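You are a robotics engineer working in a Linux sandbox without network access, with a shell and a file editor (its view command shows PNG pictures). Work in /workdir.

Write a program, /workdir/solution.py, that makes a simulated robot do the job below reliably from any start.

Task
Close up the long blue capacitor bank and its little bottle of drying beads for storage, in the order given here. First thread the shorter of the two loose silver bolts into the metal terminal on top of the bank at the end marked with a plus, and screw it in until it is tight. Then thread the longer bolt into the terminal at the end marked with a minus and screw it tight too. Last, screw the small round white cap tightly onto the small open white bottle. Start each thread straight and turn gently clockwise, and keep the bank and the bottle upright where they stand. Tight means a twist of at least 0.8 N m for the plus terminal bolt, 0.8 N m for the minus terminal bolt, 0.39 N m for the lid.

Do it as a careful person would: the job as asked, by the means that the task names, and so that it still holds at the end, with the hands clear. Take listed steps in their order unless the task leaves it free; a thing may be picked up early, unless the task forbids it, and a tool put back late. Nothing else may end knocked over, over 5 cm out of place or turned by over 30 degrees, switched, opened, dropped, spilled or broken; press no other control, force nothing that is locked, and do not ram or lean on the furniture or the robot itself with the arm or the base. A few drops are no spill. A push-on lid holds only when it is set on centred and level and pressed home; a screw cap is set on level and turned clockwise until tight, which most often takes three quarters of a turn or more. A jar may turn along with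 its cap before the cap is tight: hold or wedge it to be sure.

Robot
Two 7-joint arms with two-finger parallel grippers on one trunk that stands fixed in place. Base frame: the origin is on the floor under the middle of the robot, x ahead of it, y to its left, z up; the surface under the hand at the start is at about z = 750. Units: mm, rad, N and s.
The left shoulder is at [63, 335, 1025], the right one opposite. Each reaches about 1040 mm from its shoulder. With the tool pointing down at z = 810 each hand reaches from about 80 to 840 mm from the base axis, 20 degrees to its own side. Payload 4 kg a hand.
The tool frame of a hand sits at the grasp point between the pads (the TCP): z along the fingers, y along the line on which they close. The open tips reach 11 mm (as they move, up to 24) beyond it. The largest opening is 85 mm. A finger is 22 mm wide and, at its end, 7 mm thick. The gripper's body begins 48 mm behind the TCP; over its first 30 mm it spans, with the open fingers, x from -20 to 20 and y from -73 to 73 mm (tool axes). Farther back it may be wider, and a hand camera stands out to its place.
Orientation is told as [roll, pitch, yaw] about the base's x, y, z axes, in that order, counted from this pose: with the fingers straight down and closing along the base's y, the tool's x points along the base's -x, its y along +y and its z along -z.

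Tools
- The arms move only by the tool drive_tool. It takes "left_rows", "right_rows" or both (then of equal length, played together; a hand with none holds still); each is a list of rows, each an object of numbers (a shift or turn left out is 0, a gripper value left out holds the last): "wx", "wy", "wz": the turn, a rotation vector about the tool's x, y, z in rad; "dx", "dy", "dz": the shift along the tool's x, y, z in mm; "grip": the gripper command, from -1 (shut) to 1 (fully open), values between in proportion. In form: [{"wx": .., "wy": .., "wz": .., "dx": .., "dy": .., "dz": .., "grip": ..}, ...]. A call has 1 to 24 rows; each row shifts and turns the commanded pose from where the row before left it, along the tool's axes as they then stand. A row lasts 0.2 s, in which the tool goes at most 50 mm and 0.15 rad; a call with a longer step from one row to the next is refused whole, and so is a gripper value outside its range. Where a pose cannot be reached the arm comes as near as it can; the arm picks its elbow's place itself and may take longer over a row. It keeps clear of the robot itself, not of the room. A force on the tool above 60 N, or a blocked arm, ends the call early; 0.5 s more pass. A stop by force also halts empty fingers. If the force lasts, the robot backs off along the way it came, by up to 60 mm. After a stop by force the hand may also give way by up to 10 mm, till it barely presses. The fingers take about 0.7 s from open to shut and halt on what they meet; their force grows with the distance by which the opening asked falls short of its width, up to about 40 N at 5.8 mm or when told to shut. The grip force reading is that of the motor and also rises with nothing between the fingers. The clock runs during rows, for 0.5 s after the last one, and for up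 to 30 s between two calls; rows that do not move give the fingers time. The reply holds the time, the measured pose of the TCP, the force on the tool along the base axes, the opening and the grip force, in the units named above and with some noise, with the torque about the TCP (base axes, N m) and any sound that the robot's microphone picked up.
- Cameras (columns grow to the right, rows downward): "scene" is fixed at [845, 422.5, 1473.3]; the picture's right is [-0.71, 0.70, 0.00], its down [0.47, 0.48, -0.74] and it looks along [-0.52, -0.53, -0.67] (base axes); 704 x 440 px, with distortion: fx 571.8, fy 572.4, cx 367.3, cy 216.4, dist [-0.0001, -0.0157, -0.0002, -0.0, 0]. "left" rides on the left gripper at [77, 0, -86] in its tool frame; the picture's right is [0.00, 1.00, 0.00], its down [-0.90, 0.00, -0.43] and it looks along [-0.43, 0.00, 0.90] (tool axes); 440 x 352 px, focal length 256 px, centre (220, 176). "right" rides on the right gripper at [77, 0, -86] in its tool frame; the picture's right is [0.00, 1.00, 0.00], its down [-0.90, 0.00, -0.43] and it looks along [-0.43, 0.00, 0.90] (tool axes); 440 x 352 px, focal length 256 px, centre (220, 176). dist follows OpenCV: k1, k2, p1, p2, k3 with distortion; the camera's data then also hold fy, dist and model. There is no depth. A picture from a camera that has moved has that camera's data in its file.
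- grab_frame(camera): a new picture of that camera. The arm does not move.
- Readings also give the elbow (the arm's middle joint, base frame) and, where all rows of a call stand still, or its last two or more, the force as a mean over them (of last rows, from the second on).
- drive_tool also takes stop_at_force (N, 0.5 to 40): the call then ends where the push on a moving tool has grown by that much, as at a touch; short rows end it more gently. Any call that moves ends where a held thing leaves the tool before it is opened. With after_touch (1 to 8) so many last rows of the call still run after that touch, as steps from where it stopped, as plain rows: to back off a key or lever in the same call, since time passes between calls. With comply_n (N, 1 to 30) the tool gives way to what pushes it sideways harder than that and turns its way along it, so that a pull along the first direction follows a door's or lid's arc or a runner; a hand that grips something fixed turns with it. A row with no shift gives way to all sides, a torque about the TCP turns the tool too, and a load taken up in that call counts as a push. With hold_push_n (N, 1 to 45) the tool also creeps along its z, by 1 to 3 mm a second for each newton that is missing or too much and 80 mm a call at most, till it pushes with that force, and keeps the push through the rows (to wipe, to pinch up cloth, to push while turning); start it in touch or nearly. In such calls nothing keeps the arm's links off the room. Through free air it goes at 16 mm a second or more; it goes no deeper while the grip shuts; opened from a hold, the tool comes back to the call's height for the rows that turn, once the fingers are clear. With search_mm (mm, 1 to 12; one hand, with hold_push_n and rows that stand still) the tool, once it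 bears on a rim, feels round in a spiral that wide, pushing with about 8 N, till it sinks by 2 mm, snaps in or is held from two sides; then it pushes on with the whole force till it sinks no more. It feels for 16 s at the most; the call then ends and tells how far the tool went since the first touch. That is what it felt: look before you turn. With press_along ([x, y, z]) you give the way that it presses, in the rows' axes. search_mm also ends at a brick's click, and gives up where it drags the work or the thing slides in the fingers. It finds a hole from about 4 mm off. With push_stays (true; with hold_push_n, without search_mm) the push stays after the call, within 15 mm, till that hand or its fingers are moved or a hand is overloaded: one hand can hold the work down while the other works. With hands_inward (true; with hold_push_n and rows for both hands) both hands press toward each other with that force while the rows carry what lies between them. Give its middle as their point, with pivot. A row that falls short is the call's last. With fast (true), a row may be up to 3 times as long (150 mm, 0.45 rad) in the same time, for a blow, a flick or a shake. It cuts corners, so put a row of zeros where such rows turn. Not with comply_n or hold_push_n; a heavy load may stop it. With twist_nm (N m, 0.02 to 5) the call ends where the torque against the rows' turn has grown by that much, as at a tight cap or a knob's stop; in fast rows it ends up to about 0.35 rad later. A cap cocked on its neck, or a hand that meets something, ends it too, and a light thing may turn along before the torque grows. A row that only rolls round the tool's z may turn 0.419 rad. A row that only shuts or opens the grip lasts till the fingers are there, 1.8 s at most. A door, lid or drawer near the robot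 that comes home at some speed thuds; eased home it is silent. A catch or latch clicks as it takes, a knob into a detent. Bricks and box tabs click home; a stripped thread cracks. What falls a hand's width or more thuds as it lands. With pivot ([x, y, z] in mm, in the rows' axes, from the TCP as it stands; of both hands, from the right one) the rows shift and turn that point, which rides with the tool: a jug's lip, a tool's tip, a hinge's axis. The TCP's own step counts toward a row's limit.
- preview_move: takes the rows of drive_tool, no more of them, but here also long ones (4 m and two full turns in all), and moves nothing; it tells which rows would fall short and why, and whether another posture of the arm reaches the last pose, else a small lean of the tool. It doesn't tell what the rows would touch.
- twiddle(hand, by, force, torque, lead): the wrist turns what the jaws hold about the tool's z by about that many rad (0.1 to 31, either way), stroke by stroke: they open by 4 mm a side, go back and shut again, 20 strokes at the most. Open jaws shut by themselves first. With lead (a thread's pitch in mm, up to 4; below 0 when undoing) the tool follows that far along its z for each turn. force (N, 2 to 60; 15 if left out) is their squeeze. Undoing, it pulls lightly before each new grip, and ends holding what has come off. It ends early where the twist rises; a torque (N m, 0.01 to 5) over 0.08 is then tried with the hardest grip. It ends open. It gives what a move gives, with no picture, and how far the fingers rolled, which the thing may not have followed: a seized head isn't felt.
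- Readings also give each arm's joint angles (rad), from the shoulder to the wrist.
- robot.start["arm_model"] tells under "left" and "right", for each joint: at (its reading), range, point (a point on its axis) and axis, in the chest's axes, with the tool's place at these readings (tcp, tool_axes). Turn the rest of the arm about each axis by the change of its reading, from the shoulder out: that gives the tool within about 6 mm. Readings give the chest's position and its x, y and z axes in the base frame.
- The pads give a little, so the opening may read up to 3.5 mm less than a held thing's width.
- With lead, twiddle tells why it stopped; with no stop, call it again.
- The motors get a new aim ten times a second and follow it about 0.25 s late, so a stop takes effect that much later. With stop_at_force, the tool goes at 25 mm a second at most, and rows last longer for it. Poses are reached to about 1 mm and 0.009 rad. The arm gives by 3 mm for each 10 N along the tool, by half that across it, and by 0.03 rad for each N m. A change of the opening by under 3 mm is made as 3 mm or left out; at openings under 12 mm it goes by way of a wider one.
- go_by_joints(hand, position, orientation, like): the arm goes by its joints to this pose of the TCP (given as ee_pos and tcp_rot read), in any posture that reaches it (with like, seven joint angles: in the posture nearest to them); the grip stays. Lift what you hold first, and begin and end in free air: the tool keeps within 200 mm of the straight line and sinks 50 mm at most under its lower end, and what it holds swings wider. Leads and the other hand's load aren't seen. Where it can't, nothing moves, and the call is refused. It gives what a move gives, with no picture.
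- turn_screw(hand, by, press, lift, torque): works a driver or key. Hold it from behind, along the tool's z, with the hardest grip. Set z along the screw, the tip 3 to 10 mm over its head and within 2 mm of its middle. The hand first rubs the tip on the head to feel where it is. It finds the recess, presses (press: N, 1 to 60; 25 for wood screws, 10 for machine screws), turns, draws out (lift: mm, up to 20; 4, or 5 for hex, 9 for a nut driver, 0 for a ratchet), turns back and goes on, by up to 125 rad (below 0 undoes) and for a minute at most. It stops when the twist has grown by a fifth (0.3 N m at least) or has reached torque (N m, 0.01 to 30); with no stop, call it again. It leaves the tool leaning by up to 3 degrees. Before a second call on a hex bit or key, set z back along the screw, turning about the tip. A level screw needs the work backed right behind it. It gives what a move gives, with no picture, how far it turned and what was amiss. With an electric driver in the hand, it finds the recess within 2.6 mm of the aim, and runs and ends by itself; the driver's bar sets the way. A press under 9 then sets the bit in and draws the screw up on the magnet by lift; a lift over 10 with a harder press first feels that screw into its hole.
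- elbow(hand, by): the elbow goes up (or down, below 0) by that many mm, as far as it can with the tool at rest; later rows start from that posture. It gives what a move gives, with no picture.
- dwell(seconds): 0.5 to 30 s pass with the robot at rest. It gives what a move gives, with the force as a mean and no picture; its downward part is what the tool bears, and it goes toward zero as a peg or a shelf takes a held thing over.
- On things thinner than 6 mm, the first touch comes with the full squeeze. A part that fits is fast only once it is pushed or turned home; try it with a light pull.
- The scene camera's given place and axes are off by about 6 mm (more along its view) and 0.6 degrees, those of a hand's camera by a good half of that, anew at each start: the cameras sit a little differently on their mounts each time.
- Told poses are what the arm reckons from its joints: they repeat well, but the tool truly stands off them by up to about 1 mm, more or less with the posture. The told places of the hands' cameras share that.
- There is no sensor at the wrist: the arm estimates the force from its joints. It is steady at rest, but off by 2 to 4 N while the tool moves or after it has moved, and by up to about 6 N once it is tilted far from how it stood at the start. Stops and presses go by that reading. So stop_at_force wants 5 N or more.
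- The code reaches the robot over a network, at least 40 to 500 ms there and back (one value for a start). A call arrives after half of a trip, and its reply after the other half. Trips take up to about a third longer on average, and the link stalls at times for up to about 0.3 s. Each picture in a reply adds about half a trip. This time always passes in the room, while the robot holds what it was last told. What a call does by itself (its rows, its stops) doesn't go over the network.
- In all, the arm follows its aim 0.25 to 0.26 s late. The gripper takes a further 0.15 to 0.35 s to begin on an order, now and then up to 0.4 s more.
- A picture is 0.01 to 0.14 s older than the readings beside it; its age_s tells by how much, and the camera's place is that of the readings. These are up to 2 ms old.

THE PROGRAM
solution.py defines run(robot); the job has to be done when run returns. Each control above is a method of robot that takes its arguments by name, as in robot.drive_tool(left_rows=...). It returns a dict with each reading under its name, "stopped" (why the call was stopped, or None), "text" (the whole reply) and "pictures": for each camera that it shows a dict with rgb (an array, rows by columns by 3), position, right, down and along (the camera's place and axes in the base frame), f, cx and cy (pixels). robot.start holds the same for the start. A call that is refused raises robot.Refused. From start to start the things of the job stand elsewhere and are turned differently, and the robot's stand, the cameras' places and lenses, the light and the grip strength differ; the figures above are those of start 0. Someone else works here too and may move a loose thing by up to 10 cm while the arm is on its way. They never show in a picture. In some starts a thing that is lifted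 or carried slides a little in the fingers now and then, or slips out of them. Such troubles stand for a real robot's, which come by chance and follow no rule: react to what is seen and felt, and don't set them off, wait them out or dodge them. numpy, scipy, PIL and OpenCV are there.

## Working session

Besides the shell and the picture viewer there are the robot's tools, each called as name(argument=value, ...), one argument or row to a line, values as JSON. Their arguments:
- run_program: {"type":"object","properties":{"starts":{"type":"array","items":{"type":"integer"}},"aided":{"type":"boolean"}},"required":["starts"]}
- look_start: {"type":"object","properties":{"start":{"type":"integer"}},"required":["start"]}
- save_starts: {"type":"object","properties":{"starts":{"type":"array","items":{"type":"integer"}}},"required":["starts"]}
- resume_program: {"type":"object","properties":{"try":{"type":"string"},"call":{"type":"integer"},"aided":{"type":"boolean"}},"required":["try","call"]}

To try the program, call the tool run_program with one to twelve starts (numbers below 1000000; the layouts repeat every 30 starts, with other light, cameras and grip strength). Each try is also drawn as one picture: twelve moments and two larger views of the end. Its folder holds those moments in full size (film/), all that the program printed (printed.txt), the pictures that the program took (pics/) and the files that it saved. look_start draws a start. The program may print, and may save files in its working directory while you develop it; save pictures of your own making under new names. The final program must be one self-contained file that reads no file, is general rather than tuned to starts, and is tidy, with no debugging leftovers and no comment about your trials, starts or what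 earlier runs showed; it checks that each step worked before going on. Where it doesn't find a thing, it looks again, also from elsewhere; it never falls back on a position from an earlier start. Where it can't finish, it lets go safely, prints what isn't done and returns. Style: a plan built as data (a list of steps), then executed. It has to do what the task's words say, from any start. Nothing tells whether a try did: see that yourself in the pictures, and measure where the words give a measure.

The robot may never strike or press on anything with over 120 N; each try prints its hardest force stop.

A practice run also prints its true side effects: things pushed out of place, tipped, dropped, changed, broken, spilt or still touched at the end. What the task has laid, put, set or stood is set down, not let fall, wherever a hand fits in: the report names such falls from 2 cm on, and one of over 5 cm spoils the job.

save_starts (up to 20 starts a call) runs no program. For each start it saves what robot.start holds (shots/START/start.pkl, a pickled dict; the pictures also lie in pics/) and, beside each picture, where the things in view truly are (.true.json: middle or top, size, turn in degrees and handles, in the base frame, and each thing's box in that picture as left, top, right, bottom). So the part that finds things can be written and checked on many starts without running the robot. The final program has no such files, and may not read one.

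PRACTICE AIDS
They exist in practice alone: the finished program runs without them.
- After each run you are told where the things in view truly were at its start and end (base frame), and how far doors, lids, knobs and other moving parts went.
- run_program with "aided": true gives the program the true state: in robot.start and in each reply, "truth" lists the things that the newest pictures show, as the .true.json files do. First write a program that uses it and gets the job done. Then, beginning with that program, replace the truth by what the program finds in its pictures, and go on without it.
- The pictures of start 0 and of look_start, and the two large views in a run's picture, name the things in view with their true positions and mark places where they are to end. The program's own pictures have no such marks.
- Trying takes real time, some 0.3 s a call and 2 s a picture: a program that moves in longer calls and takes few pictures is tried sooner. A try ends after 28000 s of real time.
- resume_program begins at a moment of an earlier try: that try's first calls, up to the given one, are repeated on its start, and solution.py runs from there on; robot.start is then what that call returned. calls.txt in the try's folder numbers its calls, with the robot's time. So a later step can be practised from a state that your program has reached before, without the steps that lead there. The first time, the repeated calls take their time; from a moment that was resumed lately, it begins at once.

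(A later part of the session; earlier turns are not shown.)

View /tmp/a.png

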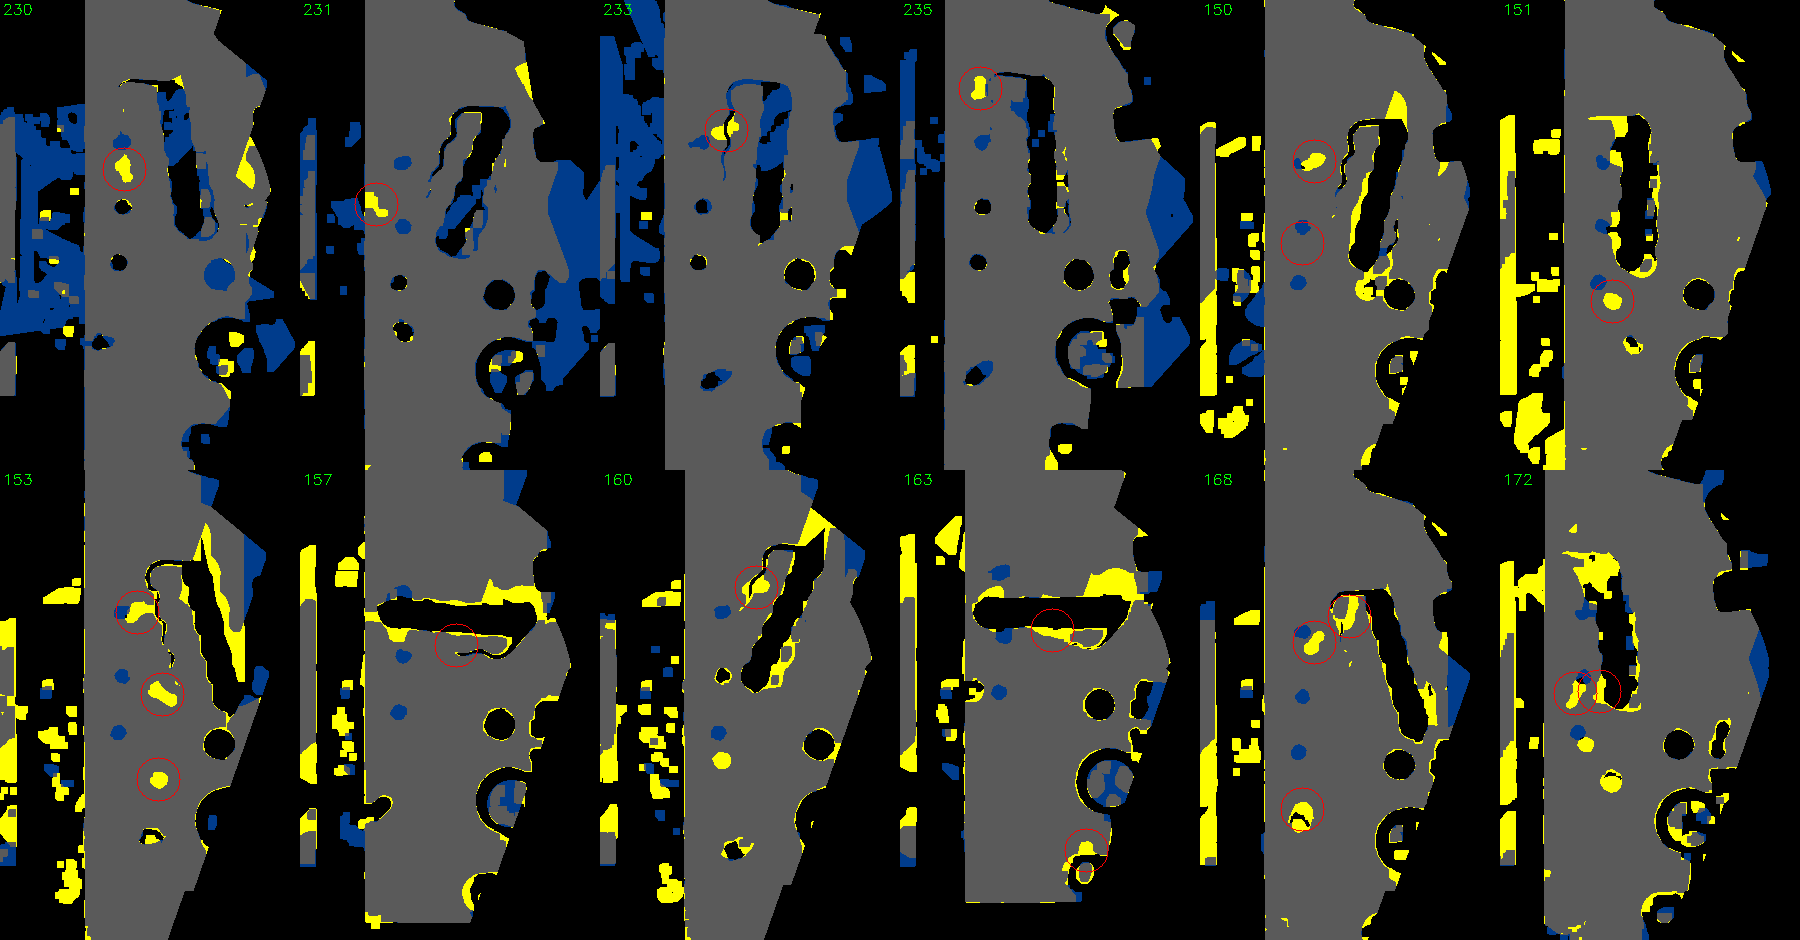

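```bash
cd /workdir/runs; for s in 231 234 235; do echo == $s; grep -A9 "  stand " 048_start$s/log.txt | grep -E "stand |gripped|truth (plus|minus)|SETBACK|set down" | sed 's/terminal bolt//; s/      truth/ T/' | cut -c1-190; done; n=$(grep -n "^[0-9.]* drive r . \[32[0-9].., -3[12]..., 1060" 048_start235/trace.txt | head -1 | cut -d: -f1); sed -n "$((n-7)),$((n+12))p" 048_start235/trace.txt | cut -c1-150; grep -i -m3 refus 048_start23[15]/calls.txt; tail -3 048_start235/calls.txt
```

```text
== 231
  stand 0.0 left True [513.25, -248.91, 761.4] -48.0 [1.39, 1.6, -0.98, 0.07, 3.01, -2.0, 2.1] [0.38, 0.24, 0.42, 2.13, 1.89, -1.3, -0.83] -90.0
SETBACK there is no room to take the lying long bolt
  stand 0.0 left True [315.8, -22.11, 761.4] -129.0 [1.14, 0.6, -0.37, 1.21, 0.63, 1.82, 0.77] [0.38, 0.24, 0.42, 2.13, 1.89, -1.3, -0.83] -90.0
  gripped [293.5, -49.5, 776.9] yaw [0.29, -35.52, 50.88] F [2.2, -0.2, 2.4] T [-0.07, 0.36, 0.16] 17.6  []
 T minus  [315.0, -22.0, 786.0] 136.0 96
 T plus  [612.0, -232.0, 911.0] 166.0 0
SETBACK the left arm cannot take the planned posture
== 234
  stand 0.03 right False [472.84, -393.06, 761.4] 150.0 [-0.9, 0.4, -1.1, 1.55, 0.36, 1.42, 2.39] [0.04, 0.58, -1.1, 1.34, 0.51, 1.53, 0.74] 105.0
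SETBACK the right hand missed the long bolt
== 235
  stand 0.38 right True [324.8, -315.11, 761.44] -81.0 [-1.44, 0.34, -1.13, 1.81, -0.25, 1.47, -1.06] [-0.89, 0.27, -0.47, 2.17, 2.28, -1.41, -0.71] 90.0
  gripped [329.4, -342.1, 777.6] yaw [0.0, -35.47, 99.41] F [-1.0, 0.1, 3.0] T [-0.12, -0.28, -0.08] 17.6  []
 T plus  [325.0, -314.0, 786.0] -156.0 98
 T minus  [330.0, -20.0, 784.0] 90.0 0
SETBACK the right arm cannot take the planned posture
888 2070.3 s drive_tool
889 2072.6 s drive_tool
890 2079.9 s go_by_jointssed: invalid option -- '7'
Usage: sed [OPTION]... {script-only-if-no-other-script} [input-file]...

  -n, --quiet, --silent
                 suppress automatic printing of pattern space
      --debug
                 annotate program execution
  -e script, --expression=script
                 add the script to the commands to be executed
  -f script-file, --file=script-file
                 add the contents of script-file to the commands to be executed
  --follow-symlinks
                 follow symlinks when processing in place
  -i[SUFFIX], --in-place[=SUFFIX]
                 edit files in place (makes backup if SUFFIX supplied)
  -l N, --line-length=N
                 specify the desired line-wrap length for the 'l' command
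  --posix
                 disable all GNU extensions.
  -E, -r, --regexp-extended
                 use extended regular expressions in the script
                 (for portability use POSIX -E).
  -s, --separate
                 consider files as separate rather than as a single,
                 continuous long stream.
      --sandbox
                 operate in sandbox mode (disable e/r/w commands).
  -u, --unbuffered
                 load minimal amounts of data from the input files and flush
                 the output buffers more often
  -z, --null-data
                 separate lines by NUL characters
      --help     display this help and exit
      --version  output version information and exit

If no -e, --expression, -f, or --file option is given, then the first
non-option argument is taken as the sed script to interpret.  All
remaining arguments are names of input files; if no input files are
specified, then the standard input is read.

GNU sed home page: <https://www.gnu.org/software/sed/>.
General help using GNU software: <https://www.gnu.org/gethelp/>.
```

```bash
cd /workdir/dev; wc -l p_*.py; cat p_head.py p_table.py
```

```text
  262 p_arm.py
  163 p_find.py
   51 p_fit.py
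   96 p_head.py
  499 p_job.py
  140 p_plan.py
  133 p_see.py
  208 p_table.py
 1552 total
"""Screw two bolts into a capacitor bank and a cap onto a bottle. Units: mm, rad, N, N m."""
import collections
import contextlib
import dataclasses
import functools
import itertools
import operator

import cv2
import numpy as np
from scipy.optimize import least_squares
from scipy.spatial.transform import Rotation

TABLE, NEAR_EDGE = 750.0, 130.0
BANK_TOP, BANK_RADIUS, SIGN_INWARD = TABLE + 140.0, 31.0, 49.0
TERMINAL_Z, TERMINAL_RADIUS, TERMINAL_SPAN = TABLE + 143.0, 11.0, 326.0
BOLT_LENGTH = {"short bolt": 52.0, "long bolt": 68.0}
WASHER_UP, WASHER_RADIUS, FLANGE_DOWN, FLANGE_RADIUS = 9.3, 14.0, 7.0, 8.6
PITCH, THREAD_DEPTH, THREAD_TURNS = 1.25, 8.0, 6.1
SEAT_Z = TERMINAL_Z + WASHER_UP - THREAD_DEPTH
CAP_HEIGHT, CAP_RADIUS = 12.0, 15.3
MOUTH_Z, MOUTH_AXES, BOTTLE_AXES = TABLE + 64.0, (10.5, 7.0), (20.5, 14.0)
NECK_AXES, CAPPED_Z = (12.0, 8.7), MOUTH_Z + 6.5

FINGERTIP, PAD_HALF_WIDTH, WRIST_BACK, CAMERA = 23.5, 11.0, 310.0, np.array([77.0, 0.0, -86.0])
STRETCH, FARTHEST_LOOK, SLANT, STEEP = (258.0, 728.0), 640.0, 0.65, 0.2
BACK_OFF, SWING_HEIGHT = 70.0, TABLE + 310.0
BOLT_TWIST, CAP_TWIST, TRIES = 0.8, 0.39, 5
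OUTLOOKS = ([(490, 420, 0), (330, 280, -90), (440, 230, 0), (600, 170, 0), (400, -20, -90)],
            [(490, -330, 0), (330, -280, 90), (440, -200, 0), (600, -130, 0), (400, -60, 90)])
TRUNK = [(np.array([x, y, 0.0]),) * 2 + (50.0, top) for x, y, top in [(20, 0, 2000), (60, 330, 1025), (60, -330, 1025)]]
UP = np.array([0.0, 0.0, 1.0])
QUARTER = np.pi / 2
by_score = operator.itemgetter(0)


class Setback(Exception):
    """A step did not work out; it may be tried again."""


class OutOfReach(Setback):
    """An arm fell short of a pose."""


class Hopeless(Setback):
    """A step cannot be done from where the robot stands."""


def turn(vector):
    return Rotation.from_rotvec(vector).as_matrix()


def turn_of(matrix):
    return Rotation.from_matrix(matrix).as_rotvec()


def heading(angle):
    angle = np.asarray(angle, float)
    return np.stack([np.cos(angle), np.sin(angle), 0 * angle], -1)


def bearing(vector):
    return np.arctan2(vector[..., 1], vector[..., 0])


def at_height(point, z):
    return np.array([point[0], point[1], z], float)


def apart(a, b):
    return np.hypot(a[0] - b[0], a[1] - b[1])


def wrap(angle):
    return (angle + np.pi) % (2 * np.pi) - np.pi


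def ramp(value, zero, one):
    return np.clip((value - zero) / (one - zero), 0, 1)


def unit(vector):
    return vector / np.linalg.norm(vector)


def rigid(matrix):
    u, _, vt = np.linalg.svd(np.array(matrix, float))
    return u @ vt


def pointing(angle, dip=QUARTER):
    """Tool axes that point along a bearing, dip below level, with the camera above or ahead."""
    x = np.sin(dip) * heading(angle) + np.cos(dip) * UP
    z = np.cos(dip) * heading(angle) - np.sin(dip) * UP
    return np.stack([x, np.cross(z, x), z], -1)



class Table:
    """What is known of the things on the table, and how the arms get about among them and look at them."""

    def __init__(self, robot):
        self.link = Link(robot)
        self.arms = Arm(self.link, "left"), Arm(self.link, "right")
        self.places, self.mounted, self.homes, self.lost, self.lying = {}, {}, {}, {}, {}
        self.clutter, self.pictures, self.surveys, self.bottle_lie = [], [], 0, 0.0

    def other(self, arm):
        return self.arms[arm is self.arms[0]]

    def posts(self, without=()):
        """What stands on the table, as upright posts and walls: start, end, radius, top."""
        sizes = {name: (WASHER_RADIUS, length - WASHER_UP) for name, length in BOLT_LENGTH.items()}
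        sizes.update(cap=(CAP_RADIUS, 0.0), bottle=(BOTTLE_AXES[0], 10.0))
        places = {**self.places, **{name: self.places[base] + WASHER_UP * UP for name, base in self.mounted.items()}}
        posts = [(places[name], places[name], radius, places[name][2] + rise)
                 for name, (radius, rise) in sizes.items() if name in places and name not in without]
        if "plus" in places:
            unseen = max(BOLT_LENGTH.get(name, 0.0) for name in ["bank", *self.lost])
            posts.append((places["plus"], places["minus"], BANK_RADIUS, TERMINAL_Z + unseen))
        return posts + ([] if "clutter" in without else [(point, point, 8.0, TABLE + 110) for point in self.clutter])

    def floor(self, start, end):
        """The lowest TCP height at which an empty upright hand passes from start to end."""
        path = np.linspace(start, end, 20)
        tops = [top for a, b, radius, top in self.posts() if beside(path, a, b).min() < radius + 110]
        return max(tops + [TABLE + 70 if "plus" in self.places else TERMINAL_Z]) + FINGERTIP + 12

    def travel(self, arm, position, axes, **options):
        """Up, across and down."""
        height = self.floor(arm.position, position) + arm.hanging
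        if arm.position[2] < height - 3:
            arm.move(at_height(arm.position, height))
        if position[2] < height - 3:
            arm.move(at_height(position, height), axes)
        arm.move(position, axes, **options)

    def park(self, arm):
        if apart(arm.position, arm.berth[0]) > 20:
            with contextlib.suppress(OutOfReach):
                self.travel(arm, *arm.berth)
            arm.swing_upright(*arm.berth)

    def views(self):
        return [View(picture, arm.camera_error) for arm, picture in self.pictures]

    def look(self, arm):
        """A new view, kept for the search for things."""
        view = arm.view()
        self.pictures.append((arm, view.picture))
        return view

    def look_closely(self, point, slant, arm=None):
        """Two views of point from just above it, from either side; beside the bank they run along its wall."""
        arm = arm or min(self.arms, key=lambda arm: apart(arm.shoulder, point))
        self.park(self.other(arm))
        away, views = off_line(point, self.places["plus"], self.places["minus"]), []
        angle = bearing(away) if BANK_RADIUS < np.linalg.norm(away) < 160 else arm.facing(point)
        height = self.floor(point, point) + 25
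        for side in (-1, 1):
            axes = pointing(angle + side * QUARTER)
            place = at_height(point + (slant * (height - CAMERA[2] - point[2]) - CAMERA[0]) * axes[:, 0], height)
            place += min(0, FARTHEST_LOOK - apart(place, arm.shoulder)) * heading(arm.facing(place))
            with contextlib.suppress(OutOfReach):
                self.travel(arm, place, axes)
            views.append(self.look(arm))
        return views

    def survey(self):
        """Take pictures from high above; each further survey takes them from other places."""
        self.pictures = []
        if not self.surveys:
            for arm in self.arms:
                self.pictures.append((arm, self.link.robot.start["pictures"][arm.name]))
                arm.swing_upright(*arm.berth)
        shift = min(self.surveys, 1) * heading(2.4 * self.surveys)
        self.surveys += 1
        for arm, outlooks in zip(self.arms, OUTLOOKS):
            self.park(self.other(arm))
            for x, y, degrees in outlooks:
                with contextlib.suppress(OutOfReach):
                    self.travel(arm, [x, y, SWING_HEIGHT + 10] + 40 * shift, pointing(np.radians(degrees) + 0.5 * shift[1]))
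                self.look(arm)

    def find_cap(self):
        """Find the cap on the table or, once it has been handled, on the bottle."""
        views = self.views()
        score, place = max(candidates(views, "cap") + [(0.0, None)], key=by_score)
        say("  cap", score, place)  #D
        if score > 0.35:
            self.places["cap"] = place
            self.mounted.pop("cap", None)
            self.lost.pop("cap", None)
        elif "cap" not in self.mounted:
            if "bottle" not in self.places or support(views, "capped bottle", at_height(self.places["bottle"], CAPPED_Z)) < 0.25:
                raise Setback("the cap is not to be seen")
            self.mounted["cap"] = "bottle"

    def calibrate(self, hand):
        """Find how a hand's camera sits on its mount by looking at the cap from six sides."""
        arm = self.arms[hand == "right"]
        self.park(self.other(arm))
        cap, views, centres = self.places["cap"], [], []
        for side, back, aside, rise in [(1, 60, 0, 120), (1, 10, -60, 0), (1, 10, 60, 0), (-1, 10, -60, 0), (-1, 10, 60, 0), (-1, 60, 0, 120)]:
            axes = pointing(arm.facing(cap) + side * QUARTER)
            self.travel(arm, at_height(cap - axes @ [back, aside, 0], self.floor(cap, cap) + rise), axes)
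            views.append(self.look(arm))
            centres.append(sight(views[-1], "cap", cap, 25, CAP_RADIUS))
        error, cap, misfit = mount_error(views, centres)
        say("CAL", hand, error * [1, 1, 1, 1000, 1000, 1000], cap, misfit)  #D
        if misfit > 1.0:
            raise Setback("the sightings of the cap disagree")
        arm.camera_error, self.places["cap"] = error, cap

    def find_bank(self):
        """Find both terminals; once their signs are known, each keeps the name of the nearer old place."""
        views, known = self.views(), [self.places[end] for end in ("plus", "minus") if end in self.places]
        found = candidates(views, "terminal") + (candidates(views, "washer") if known else [])
        say("  bank", [(round(float(s), 2), p.round().tolist()) for s, p in found if s > 0.12])  #D
        pairs = [(one * two, a, b) for one, a in found for two, b in found
                 if min(one, two) > 0.15 and abs(apart(a, b) - TERMINAL_SPAN) < 8
                 and (not known or apart(a, known[0]) < apart(b, known[0]))]
        if pairs:
            ends = max(pairs, key=by_score)[1:]
            if not known or max(map(apart, ends, known)) > 4:
                self.places["plus"], self.places["minus"] = (at_height(end, TERMINAL_Z) for end in ends)
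        elif not any(score > 0.3 and apart(place, end) < 4 for score, place in found for end in known):
            raise Setback("the bank's terminals are not to be seen")

    def read_signs(self):
        ends = [self.places["plus"], self.places["minus"]]
        bars = [cross_bar(self.look_closely(end, 0.55), end, other) for end, other in (ends, ends[::-1])]
        say("  signs", np.array(bars))  #D
        if max(bars) < 0.35 or min(bars) > 0.5 * max(bars):
            raise Setback("the signs on the bank cannot be told apart")
        self.places["plus"], self.places["minus"] = ends if bars[0] > bars[1] else ends[::-1]

    def find_bottle(self):
        """Try the likeliest spots, and the bottle's last known place."""
        views, capped = self.views(), "cap" in self.mounted
        found = [bottle_match(views, place, capped) for place in spots(views, "capped bottle" if capped else "bottle")]
        say("  bottles", sorted([(round(float(s), 2), p[:2].round().tolist()) for s, p, _ in found], reverse=True)[:3])  #D
        likely = [place for score, place, _ in sorted(found, key=by_score, reverse=True)[:3] if score > 0.1]
        if not any(map(self.bottle_at, likely + [place for name, place in self.places.items() if name == "bottle"])):
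            raise Setback("the bottle is not to be seen")

    def bottle_at(self, place):
        """Look from close by whether the bottle is at place; if so, note where and how it stands."""
        score, mouth, lie = bottle_match(self.look_closely(place, STEEP), place, "cap" in self.mounted)
        say("  bottle", place, score, mouth, np.degrees(lie))  #D
        if score > 0.35:
            self.places["bottle"], self.bottle_lie = mouth, lie
        return score > 0.35

    def look_where_lost(self, name):
        """Take pictures on both sides of where a thing left the fingers."""
        if name in self.lost:
            across = np.cross(UP, unit(self.places["plus"] - self.places["minus"]))
            for side in (-70, 70):
                self.look_closely(at_height(self.lost[name], TABLE) + side * across, SLANT)

    def bolt_spots(self, views, bolt):
        """Where to try for a bolt, likeliest first: whether upright, the points under it, and how far round them."""
        yield True, [at_height(place, TABLE) for place in spots(views, "bolt")], 8
        if bolt in self.homes:
            yield True, [at_height(point, BANK_TOP) for point in np.linspace(self.places["plus"], self.places["minus"], 8)], 25
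            yield False, [np.array([x, y, TABLE]) for x in range(200, 900, 120) for y in range(-540, 700, 120)], 60

    def find_bolt(self, bolt):
        """Find a bolt by its outline."""
        if bolt in self.mounted:
            return
        self.places.pop(bolt, None)
        self.look_where_lost(bolt)
        views = self.views()
        taken = [self.places[self.mounted.get(name, name)] for name in ("cap", "bottle", *self.mounted)]
        for upright, feet, search in self.bolt_spots(views, bolt):
            found = sorted((bolt_match(views, foot, BOLT_LENGTH[bolt], upright, search) for foot in feet), key=by_score, reverse=True)
            for score, foot, _ in [match for match in found if all(apart(match[1], place) > 22 for place in taken)][:3]:
                say("  try", bolt, upright, score, foot)  #D
                if score > 0.11 and self.bolt_at(bolt, foot, upright):
                    return
        raise Setback(f"the {bolt} is not to be seen")

    def bolt_at(self, bolt, foot, upright):
        """Look from close by whether this bolt, not the one of the other length, is at foot; if so, note where and how."""
        views = self.look_closely(foot, SLANT if upright else STEEP)
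        matches = {name: bolt_match(views, foot, length, upright, 8 if upright else 14) for name, length in BOLT_LENGTH.items()}
        say("  " + bolt, upright, foot, {k: round(float(v[0]), 2) for k, v in matches.items()})  #D
        score, foot, axis = matches.pop(bolt)
        if score < max(0.26 if upright else 0.2, 0.06 + matches.popitem()[1][0]):
            return False
        self.places[bolt], self.lying[bolt] = foot + WASHER_UP * UP, axis
        self.lost.pop(bolt, None)
        if upright:
            del self.lying[bolt]
        return True

    def find_clutter(self):
        points = other_things(self.views(), self.places.get("cap", self.places["bottle"]))
        for start, end, radius, _ in self.posts(["clutter"]):
            points = points[beside(points, start, end) > radius + 42]
        self.clutter = list(points)
        say("  clutter", len(points), {k: v.round(1).tolist() for k, v in self.places.items()})  #D
```

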